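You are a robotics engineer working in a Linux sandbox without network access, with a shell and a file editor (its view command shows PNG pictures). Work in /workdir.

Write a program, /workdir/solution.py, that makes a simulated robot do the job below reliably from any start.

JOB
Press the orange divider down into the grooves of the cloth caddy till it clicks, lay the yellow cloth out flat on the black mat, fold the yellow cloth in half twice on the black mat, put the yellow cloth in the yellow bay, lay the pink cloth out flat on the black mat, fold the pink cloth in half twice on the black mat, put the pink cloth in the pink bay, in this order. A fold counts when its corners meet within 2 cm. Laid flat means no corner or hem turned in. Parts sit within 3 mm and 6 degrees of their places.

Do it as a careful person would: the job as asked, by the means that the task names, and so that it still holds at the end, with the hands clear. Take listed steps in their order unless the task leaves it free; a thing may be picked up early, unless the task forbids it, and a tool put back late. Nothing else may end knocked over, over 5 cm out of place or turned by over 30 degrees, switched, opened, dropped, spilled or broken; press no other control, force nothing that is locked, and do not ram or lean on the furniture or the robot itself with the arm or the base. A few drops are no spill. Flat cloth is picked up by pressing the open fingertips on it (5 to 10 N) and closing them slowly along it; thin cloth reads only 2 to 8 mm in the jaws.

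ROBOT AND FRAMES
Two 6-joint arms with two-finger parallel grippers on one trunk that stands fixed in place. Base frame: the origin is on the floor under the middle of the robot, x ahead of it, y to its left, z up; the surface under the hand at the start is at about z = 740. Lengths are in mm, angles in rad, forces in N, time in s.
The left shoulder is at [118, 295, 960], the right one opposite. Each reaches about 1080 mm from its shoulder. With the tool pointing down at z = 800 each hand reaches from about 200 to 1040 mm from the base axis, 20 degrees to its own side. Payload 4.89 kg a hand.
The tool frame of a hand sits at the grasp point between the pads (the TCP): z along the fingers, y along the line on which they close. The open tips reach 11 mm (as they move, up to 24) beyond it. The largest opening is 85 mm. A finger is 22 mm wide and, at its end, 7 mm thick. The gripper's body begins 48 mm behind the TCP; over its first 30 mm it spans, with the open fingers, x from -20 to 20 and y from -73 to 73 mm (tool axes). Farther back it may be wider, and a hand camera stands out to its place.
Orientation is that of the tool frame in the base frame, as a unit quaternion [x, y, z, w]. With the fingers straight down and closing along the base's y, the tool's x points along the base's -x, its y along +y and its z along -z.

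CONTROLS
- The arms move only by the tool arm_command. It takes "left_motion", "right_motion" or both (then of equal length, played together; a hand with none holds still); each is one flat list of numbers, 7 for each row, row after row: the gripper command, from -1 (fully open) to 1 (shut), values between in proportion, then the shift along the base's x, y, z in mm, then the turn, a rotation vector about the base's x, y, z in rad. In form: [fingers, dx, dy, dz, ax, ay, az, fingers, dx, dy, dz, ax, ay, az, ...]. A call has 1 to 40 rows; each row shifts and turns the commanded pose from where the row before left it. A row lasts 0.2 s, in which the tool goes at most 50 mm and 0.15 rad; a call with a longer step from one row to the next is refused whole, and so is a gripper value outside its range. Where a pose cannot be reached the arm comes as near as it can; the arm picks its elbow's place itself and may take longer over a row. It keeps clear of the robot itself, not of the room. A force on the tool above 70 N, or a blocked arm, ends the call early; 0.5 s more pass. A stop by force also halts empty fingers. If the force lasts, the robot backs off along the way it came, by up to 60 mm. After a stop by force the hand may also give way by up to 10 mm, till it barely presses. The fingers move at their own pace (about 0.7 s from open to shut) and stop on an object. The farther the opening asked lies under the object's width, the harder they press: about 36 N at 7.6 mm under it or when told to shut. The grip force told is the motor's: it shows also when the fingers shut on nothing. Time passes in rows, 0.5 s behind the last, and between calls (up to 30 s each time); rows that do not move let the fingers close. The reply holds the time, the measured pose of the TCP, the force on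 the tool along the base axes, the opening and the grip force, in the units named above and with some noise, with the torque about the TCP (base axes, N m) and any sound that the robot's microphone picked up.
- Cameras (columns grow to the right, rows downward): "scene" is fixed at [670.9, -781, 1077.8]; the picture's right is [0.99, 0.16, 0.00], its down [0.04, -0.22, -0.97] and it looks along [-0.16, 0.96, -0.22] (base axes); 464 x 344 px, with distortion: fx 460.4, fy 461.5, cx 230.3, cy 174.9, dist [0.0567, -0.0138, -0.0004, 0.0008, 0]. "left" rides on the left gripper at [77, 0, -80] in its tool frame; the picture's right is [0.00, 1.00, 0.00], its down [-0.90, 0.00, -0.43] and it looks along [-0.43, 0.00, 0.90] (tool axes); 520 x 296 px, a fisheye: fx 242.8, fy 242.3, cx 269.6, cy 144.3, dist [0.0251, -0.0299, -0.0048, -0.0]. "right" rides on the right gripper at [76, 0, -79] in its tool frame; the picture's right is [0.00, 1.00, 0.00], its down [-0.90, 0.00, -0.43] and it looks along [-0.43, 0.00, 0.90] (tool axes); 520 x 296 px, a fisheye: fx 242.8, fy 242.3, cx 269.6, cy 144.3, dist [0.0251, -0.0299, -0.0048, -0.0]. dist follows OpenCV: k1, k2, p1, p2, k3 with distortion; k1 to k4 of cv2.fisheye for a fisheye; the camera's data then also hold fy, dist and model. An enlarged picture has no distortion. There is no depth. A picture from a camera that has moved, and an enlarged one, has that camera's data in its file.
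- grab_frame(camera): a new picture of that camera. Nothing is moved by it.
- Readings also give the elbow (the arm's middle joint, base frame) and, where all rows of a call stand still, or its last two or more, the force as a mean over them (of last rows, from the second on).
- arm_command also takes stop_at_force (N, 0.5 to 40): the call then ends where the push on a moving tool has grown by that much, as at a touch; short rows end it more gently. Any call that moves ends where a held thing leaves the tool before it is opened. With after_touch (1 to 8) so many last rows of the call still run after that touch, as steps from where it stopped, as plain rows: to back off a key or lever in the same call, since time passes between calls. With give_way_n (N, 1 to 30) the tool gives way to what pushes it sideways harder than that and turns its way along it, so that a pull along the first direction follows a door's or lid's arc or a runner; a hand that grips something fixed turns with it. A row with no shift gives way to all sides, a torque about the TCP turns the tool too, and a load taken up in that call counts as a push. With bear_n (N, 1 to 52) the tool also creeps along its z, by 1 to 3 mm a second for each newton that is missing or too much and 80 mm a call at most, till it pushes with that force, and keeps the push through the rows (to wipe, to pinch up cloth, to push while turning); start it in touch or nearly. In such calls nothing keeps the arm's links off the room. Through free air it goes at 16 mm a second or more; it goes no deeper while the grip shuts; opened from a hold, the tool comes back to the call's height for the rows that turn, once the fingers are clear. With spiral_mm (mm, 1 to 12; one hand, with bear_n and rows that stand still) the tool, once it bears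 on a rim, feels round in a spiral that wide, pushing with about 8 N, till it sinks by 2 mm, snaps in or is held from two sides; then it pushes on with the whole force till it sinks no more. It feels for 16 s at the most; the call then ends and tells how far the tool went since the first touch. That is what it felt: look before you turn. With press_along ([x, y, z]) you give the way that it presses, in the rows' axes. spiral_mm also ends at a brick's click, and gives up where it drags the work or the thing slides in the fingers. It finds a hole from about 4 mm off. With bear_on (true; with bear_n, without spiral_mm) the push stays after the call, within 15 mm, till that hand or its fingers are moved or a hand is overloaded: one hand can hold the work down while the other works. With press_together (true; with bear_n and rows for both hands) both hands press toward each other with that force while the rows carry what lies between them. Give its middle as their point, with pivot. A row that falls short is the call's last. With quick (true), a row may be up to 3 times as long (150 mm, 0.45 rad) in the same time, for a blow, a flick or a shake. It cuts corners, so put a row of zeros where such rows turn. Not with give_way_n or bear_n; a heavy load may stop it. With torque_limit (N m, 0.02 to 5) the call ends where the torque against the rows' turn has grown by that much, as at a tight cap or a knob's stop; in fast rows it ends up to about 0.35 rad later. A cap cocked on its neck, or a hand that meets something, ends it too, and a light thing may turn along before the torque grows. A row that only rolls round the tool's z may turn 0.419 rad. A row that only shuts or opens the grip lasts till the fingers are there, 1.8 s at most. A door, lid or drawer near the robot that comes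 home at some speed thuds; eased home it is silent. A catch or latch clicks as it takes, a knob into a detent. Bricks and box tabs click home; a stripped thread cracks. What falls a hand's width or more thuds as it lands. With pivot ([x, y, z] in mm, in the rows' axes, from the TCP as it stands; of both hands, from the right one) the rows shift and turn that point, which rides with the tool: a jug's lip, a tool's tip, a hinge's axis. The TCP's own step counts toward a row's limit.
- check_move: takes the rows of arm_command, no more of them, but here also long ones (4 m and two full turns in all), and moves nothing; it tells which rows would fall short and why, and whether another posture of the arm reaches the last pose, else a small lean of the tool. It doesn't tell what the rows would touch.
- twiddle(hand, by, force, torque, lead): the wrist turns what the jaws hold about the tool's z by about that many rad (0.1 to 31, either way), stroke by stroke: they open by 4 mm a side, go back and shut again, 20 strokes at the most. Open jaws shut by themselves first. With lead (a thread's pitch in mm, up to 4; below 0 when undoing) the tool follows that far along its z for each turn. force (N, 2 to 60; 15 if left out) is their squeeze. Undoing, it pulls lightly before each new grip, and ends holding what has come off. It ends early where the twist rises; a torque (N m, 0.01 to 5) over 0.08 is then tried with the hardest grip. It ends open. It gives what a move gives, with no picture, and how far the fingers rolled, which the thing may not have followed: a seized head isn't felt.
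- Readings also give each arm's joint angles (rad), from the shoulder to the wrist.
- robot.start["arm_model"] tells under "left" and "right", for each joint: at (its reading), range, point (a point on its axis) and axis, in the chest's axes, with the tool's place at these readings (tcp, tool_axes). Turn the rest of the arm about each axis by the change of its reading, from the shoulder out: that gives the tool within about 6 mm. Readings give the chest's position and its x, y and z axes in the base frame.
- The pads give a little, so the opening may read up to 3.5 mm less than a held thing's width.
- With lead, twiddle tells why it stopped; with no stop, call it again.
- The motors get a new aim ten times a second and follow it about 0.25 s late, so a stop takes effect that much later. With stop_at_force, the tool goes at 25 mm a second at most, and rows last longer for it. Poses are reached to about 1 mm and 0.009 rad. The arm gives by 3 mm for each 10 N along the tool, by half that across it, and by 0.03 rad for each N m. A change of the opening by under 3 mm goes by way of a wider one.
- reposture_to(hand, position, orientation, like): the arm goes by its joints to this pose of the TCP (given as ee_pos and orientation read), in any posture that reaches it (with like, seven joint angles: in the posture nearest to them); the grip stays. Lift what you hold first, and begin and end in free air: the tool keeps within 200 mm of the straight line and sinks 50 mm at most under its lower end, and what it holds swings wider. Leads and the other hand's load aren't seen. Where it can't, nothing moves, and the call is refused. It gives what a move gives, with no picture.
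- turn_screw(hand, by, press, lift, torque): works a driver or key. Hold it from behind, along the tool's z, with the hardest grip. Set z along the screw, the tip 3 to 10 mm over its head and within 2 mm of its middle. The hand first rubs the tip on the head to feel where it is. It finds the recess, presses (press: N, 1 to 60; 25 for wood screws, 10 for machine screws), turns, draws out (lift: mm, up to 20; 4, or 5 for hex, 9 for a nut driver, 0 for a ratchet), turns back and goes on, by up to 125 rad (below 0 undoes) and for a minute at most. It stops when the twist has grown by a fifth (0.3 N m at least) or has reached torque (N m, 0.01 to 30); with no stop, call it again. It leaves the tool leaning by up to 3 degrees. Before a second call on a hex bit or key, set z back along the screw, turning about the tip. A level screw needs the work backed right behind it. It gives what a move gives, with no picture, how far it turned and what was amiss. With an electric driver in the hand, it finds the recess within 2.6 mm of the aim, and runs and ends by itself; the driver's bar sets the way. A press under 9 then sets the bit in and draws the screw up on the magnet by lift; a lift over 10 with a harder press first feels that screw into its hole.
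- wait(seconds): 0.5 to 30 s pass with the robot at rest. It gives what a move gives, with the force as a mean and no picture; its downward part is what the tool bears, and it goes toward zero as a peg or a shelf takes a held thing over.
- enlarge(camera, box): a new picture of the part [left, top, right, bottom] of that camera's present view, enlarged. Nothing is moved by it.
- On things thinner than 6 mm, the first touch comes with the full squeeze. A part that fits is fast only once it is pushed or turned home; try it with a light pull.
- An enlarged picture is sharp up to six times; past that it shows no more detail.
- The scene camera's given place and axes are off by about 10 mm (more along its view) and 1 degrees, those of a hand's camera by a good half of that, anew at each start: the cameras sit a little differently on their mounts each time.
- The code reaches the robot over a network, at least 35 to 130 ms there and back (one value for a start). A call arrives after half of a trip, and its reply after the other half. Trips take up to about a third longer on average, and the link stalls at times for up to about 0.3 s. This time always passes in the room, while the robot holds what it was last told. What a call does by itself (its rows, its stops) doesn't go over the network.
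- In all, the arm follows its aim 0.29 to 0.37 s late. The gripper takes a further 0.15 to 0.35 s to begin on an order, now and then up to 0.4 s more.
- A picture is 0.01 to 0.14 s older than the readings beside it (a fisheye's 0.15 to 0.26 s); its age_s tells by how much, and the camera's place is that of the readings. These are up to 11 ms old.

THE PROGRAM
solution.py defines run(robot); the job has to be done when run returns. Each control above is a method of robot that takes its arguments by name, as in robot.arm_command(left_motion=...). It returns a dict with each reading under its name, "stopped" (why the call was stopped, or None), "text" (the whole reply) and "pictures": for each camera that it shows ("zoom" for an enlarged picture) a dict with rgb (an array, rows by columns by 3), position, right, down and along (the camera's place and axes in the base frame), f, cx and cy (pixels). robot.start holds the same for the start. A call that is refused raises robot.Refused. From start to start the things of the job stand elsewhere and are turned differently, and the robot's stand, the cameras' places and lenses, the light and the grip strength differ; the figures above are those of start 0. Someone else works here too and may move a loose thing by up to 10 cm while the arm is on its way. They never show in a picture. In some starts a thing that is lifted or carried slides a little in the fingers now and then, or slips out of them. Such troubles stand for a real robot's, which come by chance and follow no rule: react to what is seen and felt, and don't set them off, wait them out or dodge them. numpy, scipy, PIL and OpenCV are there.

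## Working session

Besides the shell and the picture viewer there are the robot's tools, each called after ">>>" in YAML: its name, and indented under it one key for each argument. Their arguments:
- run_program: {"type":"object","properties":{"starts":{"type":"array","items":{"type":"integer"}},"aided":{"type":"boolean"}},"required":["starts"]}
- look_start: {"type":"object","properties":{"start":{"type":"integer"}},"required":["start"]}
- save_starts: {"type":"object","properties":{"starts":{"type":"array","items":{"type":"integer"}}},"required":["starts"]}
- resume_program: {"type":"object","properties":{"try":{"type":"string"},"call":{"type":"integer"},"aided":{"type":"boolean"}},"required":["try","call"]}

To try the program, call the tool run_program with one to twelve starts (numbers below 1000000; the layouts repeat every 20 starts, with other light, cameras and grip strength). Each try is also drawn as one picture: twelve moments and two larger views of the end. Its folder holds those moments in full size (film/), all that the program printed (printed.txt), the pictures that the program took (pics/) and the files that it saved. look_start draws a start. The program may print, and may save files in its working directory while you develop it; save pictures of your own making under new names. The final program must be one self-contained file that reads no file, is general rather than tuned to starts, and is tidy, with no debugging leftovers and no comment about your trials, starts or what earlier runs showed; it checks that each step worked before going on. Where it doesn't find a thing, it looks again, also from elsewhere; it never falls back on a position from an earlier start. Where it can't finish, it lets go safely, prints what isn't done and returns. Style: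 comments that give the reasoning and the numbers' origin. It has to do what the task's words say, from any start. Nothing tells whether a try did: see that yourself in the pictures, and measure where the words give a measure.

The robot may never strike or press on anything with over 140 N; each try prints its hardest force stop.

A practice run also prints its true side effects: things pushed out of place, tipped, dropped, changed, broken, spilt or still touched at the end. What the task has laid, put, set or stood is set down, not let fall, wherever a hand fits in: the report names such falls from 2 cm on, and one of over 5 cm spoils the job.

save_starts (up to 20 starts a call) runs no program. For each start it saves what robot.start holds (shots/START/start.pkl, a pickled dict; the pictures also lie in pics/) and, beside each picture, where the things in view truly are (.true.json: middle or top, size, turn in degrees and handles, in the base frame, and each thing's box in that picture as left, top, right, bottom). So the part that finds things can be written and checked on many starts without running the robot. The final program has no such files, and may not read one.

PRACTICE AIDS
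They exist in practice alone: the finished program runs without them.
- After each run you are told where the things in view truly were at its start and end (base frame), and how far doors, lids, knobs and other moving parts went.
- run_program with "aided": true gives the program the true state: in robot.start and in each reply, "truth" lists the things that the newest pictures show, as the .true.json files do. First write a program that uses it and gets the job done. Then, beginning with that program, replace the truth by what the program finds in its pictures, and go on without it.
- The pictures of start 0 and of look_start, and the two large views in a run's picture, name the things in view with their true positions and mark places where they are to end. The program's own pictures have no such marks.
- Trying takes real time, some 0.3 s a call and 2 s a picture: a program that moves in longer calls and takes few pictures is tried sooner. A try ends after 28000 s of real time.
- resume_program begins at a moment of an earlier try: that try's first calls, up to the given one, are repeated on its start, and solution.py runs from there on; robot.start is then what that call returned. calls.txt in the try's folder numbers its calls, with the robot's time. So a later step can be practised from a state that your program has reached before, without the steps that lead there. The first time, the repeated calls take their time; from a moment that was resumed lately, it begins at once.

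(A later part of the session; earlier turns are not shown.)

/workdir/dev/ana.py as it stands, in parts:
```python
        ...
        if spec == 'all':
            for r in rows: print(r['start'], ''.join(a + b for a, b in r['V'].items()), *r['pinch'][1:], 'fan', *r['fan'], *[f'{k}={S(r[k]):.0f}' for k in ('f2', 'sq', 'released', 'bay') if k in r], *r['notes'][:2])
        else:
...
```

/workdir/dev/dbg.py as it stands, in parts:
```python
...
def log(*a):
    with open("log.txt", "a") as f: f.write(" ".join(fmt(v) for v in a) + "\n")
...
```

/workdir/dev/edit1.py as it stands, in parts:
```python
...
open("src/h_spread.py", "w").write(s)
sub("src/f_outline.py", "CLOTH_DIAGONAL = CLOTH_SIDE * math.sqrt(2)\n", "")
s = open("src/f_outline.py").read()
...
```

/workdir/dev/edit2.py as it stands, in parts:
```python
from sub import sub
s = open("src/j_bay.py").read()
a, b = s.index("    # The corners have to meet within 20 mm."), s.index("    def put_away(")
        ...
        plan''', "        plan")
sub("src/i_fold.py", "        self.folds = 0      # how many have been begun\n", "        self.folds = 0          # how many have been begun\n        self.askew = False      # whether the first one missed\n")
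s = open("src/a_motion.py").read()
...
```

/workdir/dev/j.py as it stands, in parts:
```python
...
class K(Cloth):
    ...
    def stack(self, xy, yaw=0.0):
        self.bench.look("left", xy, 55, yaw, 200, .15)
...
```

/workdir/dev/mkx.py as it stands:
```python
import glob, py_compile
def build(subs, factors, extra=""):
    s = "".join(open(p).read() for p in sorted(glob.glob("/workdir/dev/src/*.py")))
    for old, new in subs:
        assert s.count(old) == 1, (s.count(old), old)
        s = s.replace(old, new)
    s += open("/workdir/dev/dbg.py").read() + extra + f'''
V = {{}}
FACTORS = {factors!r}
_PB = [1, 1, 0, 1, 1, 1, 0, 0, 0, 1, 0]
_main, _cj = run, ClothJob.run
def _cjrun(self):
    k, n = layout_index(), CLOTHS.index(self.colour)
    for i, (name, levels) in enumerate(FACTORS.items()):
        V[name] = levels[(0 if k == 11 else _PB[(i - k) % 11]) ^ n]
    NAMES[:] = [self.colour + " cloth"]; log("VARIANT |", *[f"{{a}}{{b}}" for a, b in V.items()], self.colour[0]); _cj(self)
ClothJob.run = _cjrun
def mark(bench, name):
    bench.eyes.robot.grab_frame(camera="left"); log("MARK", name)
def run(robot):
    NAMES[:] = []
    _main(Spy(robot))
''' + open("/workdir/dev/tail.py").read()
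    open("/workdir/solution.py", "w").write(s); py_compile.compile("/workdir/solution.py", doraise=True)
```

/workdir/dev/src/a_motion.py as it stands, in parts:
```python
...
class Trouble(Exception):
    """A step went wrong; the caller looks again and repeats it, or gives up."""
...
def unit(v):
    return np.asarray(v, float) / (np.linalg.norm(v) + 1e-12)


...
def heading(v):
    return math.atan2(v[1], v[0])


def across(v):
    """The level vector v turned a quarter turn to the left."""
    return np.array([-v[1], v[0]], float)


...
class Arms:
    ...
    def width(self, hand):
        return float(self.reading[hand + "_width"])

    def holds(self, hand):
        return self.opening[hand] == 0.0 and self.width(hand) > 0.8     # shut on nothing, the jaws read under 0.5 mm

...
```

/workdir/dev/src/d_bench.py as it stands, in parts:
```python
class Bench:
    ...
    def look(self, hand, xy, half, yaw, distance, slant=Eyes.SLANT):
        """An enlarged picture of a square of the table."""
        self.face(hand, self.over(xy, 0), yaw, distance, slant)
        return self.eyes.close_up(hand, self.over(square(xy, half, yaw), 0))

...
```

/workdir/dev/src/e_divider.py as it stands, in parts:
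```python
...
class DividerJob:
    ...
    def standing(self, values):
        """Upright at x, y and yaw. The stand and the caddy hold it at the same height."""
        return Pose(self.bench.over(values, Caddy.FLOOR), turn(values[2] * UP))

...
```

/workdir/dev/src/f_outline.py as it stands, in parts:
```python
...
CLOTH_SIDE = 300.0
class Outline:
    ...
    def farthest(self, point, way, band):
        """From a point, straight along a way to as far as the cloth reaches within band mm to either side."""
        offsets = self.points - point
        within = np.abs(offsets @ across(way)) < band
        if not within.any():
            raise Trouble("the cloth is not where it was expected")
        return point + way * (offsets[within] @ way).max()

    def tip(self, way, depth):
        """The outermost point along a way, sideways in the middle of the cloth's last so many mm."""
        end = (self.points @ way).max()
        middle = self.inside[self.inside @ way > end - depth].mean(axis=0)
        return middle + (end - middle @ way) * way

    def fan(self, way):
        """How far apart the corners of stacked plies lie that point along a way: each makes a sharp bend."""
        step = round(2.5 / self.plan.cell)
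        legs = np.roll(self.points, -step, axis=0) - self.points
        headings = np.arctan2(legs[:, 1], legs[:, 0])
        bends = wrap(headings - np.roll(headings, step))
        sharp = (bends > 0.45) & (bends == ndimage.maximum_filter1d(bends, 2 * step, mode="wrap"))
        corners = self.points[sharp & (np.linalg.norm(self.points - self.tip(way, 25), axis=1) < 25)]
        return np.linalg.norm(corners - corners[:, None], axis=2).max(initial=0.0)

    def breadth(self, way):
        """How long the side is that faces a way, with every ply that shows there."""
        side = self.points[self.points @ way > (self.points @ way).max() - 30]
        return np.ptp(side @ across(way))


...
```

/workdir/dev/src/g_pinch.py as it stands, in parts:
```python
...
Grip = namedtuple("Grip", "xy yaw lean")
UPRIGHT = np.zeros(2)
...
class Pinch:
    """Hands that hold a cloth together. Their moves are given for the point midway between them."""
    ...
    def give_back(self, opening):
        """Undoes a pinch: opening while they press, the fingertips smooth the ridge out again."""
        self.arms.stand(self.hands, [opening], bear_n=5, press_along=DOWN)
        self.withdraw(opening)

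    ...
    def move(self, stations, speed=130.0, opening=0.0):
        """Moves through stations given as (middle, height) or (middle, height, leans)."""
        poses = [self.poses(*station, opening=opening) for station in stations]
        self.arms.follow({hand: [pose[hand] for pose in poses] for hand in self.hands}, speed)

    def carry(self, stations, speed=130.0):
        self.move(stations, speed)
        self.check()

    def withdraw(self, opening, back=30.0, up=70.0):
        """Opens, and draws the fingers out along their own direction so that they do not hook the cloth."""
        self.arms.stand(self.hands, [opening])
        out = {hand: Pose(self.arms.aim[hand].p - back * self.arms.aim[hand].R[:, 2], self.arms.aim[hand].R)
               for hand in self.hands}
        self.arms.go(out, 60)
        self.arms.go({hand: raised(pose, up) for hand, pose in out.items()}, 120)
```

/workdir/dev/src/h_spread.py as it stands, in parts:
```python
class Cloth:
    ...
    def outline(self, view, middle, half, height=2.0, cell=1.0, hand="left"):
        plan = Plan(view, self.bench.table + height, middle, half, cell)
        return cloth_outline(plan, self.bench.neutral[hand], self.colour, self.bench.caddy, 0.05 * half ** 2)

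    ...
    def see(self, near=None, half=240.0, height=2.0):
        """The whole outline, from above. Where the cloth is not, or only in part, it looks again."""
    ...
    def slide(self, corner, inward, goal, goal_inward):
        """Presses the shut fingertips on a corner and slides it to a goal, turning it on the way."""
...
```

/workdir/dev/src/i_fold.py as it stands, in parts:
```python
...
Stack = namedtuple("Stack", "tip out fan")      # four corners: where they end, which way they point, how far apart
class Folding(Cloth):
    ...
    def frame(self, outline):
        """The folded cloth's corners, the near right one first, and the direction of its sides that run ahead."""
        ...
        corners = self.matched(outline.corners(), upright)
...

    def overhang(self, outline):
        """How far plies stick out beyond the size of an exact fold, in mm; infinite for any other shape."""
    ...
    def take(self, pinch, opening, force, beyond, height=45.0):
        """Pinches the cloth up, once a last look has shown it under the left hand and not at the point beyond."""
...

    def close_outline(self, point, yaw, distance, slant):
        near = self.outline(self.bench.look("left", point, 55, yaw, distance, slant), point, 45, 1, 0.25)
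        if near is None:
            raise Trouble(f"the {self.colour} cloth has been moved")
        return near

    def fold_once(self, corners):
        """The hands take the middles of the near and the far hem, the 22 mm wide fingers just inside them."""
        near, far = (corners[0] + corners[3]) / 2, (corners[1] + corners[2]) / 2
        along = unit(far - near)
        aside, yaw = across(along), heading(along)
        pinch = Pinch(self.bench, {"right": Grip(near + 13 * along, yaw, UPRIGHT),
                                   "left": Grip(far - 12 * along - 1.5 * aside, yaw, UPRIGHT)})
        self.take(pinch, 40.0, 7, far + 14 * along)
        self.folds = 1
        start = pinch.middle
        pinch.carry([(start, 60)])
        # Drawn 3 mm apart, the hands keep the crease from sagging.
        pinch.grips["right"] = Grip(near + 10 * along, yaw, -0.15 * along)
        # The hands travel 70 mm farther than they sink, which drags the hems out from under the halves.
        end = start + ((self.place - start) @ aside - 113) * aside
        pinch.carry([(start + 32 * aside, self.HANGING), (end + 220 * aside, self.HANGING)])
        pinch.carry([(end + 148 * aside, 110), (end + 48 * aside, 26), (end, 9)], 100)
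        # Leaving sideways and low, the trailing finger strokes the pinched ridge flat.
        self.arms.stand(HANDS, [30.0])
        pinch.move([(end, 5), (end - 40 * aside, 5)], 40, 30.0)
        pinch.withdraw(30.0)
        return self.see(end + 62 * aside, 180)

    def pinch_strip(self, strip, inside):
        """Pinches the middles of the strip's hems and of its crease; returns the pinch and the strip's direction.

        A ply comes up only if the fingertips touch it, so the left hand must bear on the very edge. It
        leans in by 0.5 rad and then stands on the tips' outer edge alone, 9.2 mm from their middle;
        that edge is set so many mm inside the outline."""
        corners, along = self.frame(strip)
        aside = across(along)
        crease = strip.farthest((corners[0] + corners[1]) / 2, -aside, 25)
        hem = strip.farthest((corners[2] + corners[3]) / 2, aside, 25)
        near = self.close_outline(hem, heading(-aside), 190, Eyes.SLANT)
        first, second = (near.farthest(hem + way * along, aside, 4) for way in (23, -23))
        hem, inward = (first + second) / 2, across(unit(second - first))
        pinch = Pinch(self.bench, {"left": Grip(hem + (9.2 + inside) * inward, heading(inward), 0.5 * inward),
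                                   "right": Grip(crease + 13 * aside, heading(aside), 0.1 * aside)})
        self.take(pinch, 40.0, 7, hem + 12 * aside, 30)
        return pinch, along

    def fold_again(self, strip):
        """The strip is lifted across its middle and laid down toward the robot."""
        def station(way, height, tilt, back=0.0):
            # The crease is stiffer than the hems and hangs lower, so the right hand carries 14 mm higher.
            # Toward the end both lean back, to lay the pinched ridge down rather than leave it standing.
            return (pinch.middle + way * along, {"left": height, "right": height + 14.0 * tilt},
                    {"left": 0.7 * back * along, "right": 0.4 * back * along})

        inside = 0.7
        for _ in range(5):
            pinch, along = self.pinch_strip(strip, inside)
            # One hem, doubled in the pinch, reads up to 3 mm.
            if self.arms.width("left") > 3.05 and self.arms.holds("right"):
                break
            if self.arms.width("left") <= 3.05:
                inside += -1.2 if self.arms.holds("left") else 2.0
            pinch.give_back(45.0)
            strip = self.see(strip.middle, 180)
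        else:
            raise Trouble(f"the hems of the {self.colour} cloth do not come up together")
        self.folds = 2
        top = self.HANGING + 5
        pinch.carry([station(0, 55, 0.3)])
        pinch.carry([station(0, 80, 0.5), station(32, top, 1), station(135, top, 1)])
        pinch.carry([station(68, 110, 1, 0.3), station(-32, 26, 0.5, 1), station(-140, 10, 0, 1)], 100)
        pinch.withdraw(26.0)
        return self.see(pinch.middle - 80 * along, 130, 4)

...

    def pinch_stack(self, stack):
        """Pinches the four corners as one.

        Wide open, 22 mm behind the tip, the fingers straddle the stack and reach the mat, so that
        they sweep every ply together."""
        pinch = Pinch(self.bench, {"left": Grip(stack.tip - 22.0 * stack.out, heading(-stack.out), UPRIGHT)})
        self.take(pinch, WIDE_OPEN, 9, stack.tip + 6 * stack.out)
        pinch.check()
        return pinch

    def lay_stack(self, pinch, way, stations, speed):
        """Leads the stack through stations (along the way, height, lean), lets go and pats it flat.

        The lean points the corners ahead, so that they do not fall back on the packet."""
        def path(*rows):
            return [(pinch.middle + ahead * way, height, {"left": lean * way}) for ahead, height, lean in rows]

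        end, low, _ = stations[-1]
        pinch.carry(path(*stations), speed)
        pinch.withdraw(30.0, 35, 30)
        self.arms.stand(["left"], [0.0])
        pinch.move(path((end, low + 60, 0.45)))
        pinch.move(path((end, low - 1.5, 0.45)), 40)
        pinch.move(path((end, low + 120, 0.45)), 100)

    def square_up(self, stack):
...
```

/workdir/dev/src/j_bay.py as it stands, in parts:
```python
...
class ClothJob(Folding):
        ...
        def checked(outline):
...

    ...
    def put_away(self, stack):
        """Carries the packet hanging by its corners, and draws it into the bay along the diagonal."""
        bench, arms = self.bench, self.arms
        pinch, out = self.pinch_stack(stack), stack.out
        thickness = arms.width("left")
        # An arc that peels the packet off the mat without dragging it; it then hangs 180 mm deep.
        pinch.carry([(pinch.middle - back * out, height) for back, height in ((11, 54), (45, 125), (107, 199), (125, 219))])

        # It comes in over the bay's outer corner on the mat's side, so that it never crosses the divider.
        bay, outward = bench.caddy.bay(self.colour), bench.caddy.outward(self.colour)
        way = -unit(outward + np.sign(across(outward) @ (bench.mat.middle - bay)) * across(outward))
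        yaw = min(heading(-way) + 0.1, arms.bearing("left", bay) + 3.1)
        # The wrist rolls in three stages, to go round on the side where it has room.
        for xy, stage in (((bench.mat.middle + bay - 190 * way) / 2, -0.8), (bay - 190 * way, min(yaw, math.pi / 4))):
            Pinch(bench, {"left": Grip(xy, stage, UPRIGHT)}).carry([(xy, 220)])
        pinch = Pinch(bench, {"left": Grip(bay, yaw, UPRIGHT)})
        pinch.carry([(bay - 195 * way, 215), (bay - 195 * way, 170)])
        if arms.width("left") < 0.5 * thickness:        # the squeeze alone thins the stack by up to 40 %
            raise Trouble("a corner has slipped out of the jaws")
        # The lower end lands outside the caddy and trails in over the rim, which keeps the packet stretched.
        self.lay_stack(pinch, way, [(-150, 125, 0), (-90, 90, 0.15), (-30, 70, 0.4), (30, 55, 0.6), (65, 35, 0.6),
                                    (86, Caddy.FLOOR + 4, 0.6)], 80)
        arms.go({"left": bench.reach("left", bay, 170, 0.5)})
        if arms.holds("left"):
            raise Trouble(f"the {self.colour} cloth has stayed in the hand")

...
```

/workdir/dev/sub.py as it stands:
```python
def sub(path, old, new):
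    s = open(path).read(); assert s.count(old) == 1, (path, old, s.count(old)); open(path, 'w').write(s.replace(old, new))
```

View /workdir/dev/m.png

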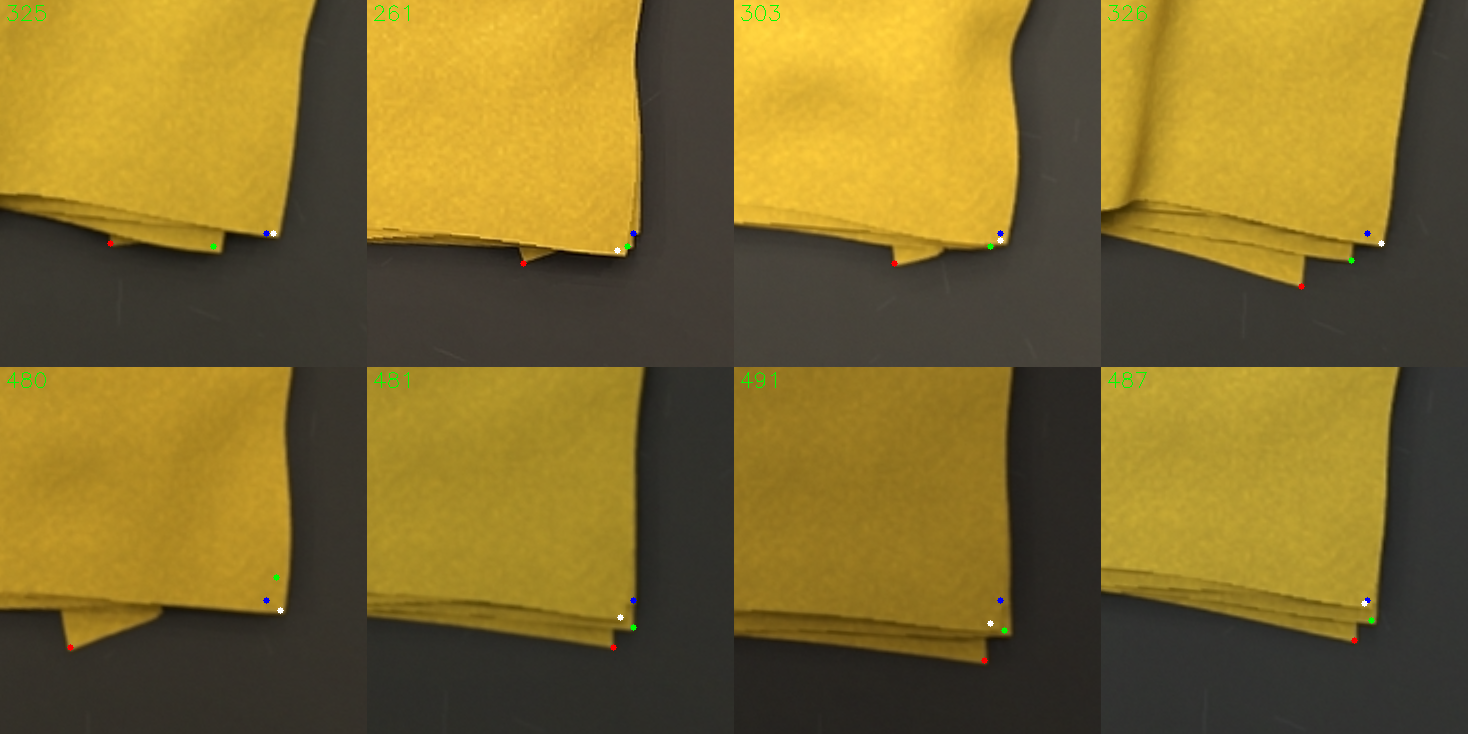

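```bash
cd /workdir/dev; cat > edit3.py <<'EOF'
from sub import sub
F = "src/i_fold.py"
s = open(F).read()
a, b = s.index("    def fold_again("), s.index("    def pinch_stack(")
s = s[:a] + '''    def smooth(self, strip):
        """Draws the strip's ends apart if a pinch has left a ridge across it, which shortens it."""
        corners, along = self.frame(strip)
        lost = CLOTH_SIDE - strip.breadth(across(along))
        if lost < 6:
            return strip
        for out in (-along, along):
            end = strip.farthest(corners.mean(axis=0), out, 10)
            self.slide(end, -out, end + (lost / 2 + 4) * out, -out)
        return self.see(strip.middle, 180)

    def lay_halves(self, pinch, along):
        """Lifts the cloth by its second crease till the halves hang free, and lays them down toward the robot."""
        def station(way, height, tilt, back=0.0):
            # The first crease is stiffer than the hems and hangs lower, so the right hand carries 14 mm higher.
            # Toward the end both lean back, to lay the pinched ridge down rather than leave it standing.
            return (pinch.middle + (way - start) * along, {"left": height, "right": height + 14.0 * tilt},
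                    {"left": 0.7 * back * along, "right": 0.4 * back * along})

        start, top = (pinch.middle - self.place) @ along, self.HANGING + 5
        self.folds = 2
        pinch.carry([station(start, 55, 0.3)])
        pinch.carry([station(0.85 * start, 80, 0.5), station(32, top, 1), station(135, top, 1)])
        pinch.carry([station(68, 110, 1, 0.3), station(-32, 26, 0.5, 1), station(-140, 10, 0, 1)], 100)
        pinch.withdraw(26.0)
        return self.see(station(-80, 0, 0)[0], 130, 4)

    def fold_again(self, strip):
        """Pinches the strip across its middle until both hands hold both plies, then folds it there."""
        inside = 0.7
        for _ in range(5):
            pinch, along = self.pinch_strip(self.smooth(strip), inside)
            # One ply, doubled in the pinch, reads up to 3 mm at the hem and 2 mm at the crease; a wad reads over 6.
            if self.arms.width("left") <= 3.05:
                inside += -1.2 if self.arms.holds("left") else 2.0
            elif 2.05 < self.arms.width("right") < 6.2:
                return self.lay_halves(pinch, along)
            pinch.give_back(45.0)
            strip = self.see(strip.middle, 180)
        raise Trouble(f"the hems of the {self.colour} cloth do not come up together")

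    def hang_again(self, packet):
        """Lays the packet down anew. Each hand takes an end of its second crease, one finger beside it on the mat."""
        corners, along = self.frame(packet)
        aside = across(along)
        left, right = (packet.farthest(end, -along, 10) + 4 * along
                       for end in (corners[3] - 22 * aside, corners[0] + 18 * aside))
        # The hands lean apart to leave room for the wrists.
        pinch = Pinch(self.bench, {"left": Grip(left, heading(-aside), -0.3 * aside),
                                   "right": Grip(right, heading(aside), 0.3 * aside)})
        self.take(pinch, 40.0, 7, left - 25 * along + 30 * aside)
        return self.lay_halves(pinch, along)

    def see_stack(self, packet):
        """The packet's four corners, from close by."""
        along = self.frame(packet)[1]
        out = unit(along + across(along))
        near = self.close_outline(packet.tip(out, 5) - 42 * out, 55, -1.0, 200, 0.15)
        return Stack(near.tip(out, 25), out, near.fan(out))

''' + s[b:]
open(F, "w").write(s)
sub(F, '''    def close_outline(self, point, yaw, distance, slant):
        near = self.outline(self.bench.look("left", point, 55, yaw, distance, slant), point, 45, 1, 0.25)''',
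'''    def close_outline(self, point, half, yaw, distance, slant):
        near = self.outline(self.bench.look("left", point, half + 10, yaw, distance, slant), point, half, 1, 0.25)''')
sub(F, "self.close_outline(hem, heading", "self.close_outline(hem, 45, heading")
sub("src/f_outline.py", "axis=1) < 25)]", "axis=1) < 72)]")
sub(F, '''        pinch = Pinch(self.bench, {"right": Grip(near + 13 * along, yaw, UPRIGHT),
                                   "left": Grip(far - 12 * along - 1.5 * aside, yaw, UPRIGHT)})
''', '''        near, far = near - 1.5 * aside, far - 1.5 * aside       # offsets the few mm that the upper half gains as it lands
        pinch = Pinch(self.bench, {"right": Grip(near + 13 * along, yaw, UPRIGHT),
                                   "left": Grip(far - 12 * along, yaw, UPRIGHT)})
''')
sub(F, '''        pinch.move(path((end, low + 60, 0.45)))
        pinch.move(path((end, low - 1.5, 0.45)), 40)
        pinch.move(path((end, low + 120, 0.45)), 100)
''', '''        # The pat comes slanting from behind: from above it would crumple the upper corners, which still stand up.
        pinch.move(path((end - 35, low + 60, 0.45), (end - 35, low + 25, 0.45)))
        pinch.move(path((end + 5, low - 1.5, 0.45)), 40)
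        pinch.move(path((end + 5, low + 120, 0.45)), 100)
''')
sub("src/j_bay.py", "(30, 55, 0.6), (65, 35, 0.6),\n                                    (86, Caddy", "(26, 55, 0.6), (61, 35, 0.6),\n                                    (82, Caddy")
EOF
python3 edit3.py; cat > x2.py <<'EOF'
from mkx import build
build([
 ('hem = strip.farthest((corners[2] + corners[3]) / 2, aside, 25)', 'hem = strip.farthest((corners[2] + corners[3]) / 2 + V["E"] * along, aside, 25)'),
 ('elif 2.05 < self.arms.width("right") < 6.2:', 'elif 2.05 < self.arms.width("right") < 6.2 and _ >= V["G"]:'),
 ('        if lost < 6:\n', '        log("RESULT lost" + str(int(lost)))\n        if lost < 6:\n'),
 ('pinch.carry([station(68, 110, 1, 0.3), station(-32, 26, 0.5, 1), station(-140, 10, 0, 1)], 100)',
  'pinch.carry(([station(125, 140, 1), station(65, 120, 1, 0.3), station(28, 70, 0.8, 0.6)] if V["L"] else [station(68, 110, 1, 0.3)]) + [station(-32, 26, 0.5, 1), station(-140, 10, 0, 1)], 100)'),
 ('self.take(pinch, 40.0, 7, left - 25', 'self.take(pinch, float(V["R"]), 7, left - 25'),
 ('            outline = checked(self.fold_again(outline))\n', '            outline = self.hang_again(self.fold_again(outline)); log("RESULT re", self.overhang(outline))\n'),
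 ('if stack.fan > self.MOST_FAN:', 'if False:'),
 ('5, self.set_down', '1, self.set_down'),
], dict(E=(0, 3), G=(0, 1), L=(0, 2), R=(40, 64)))
EOF
python3 x2.py; sed -i "s/('f2', 'sq', 'released', 'bay') if k in r\]/('f2', 're', 'sq', 'bay') if k in r], *[k for k in r if k.startswith('lost')][1:]/" ana.py
```

```text
(no output)
```

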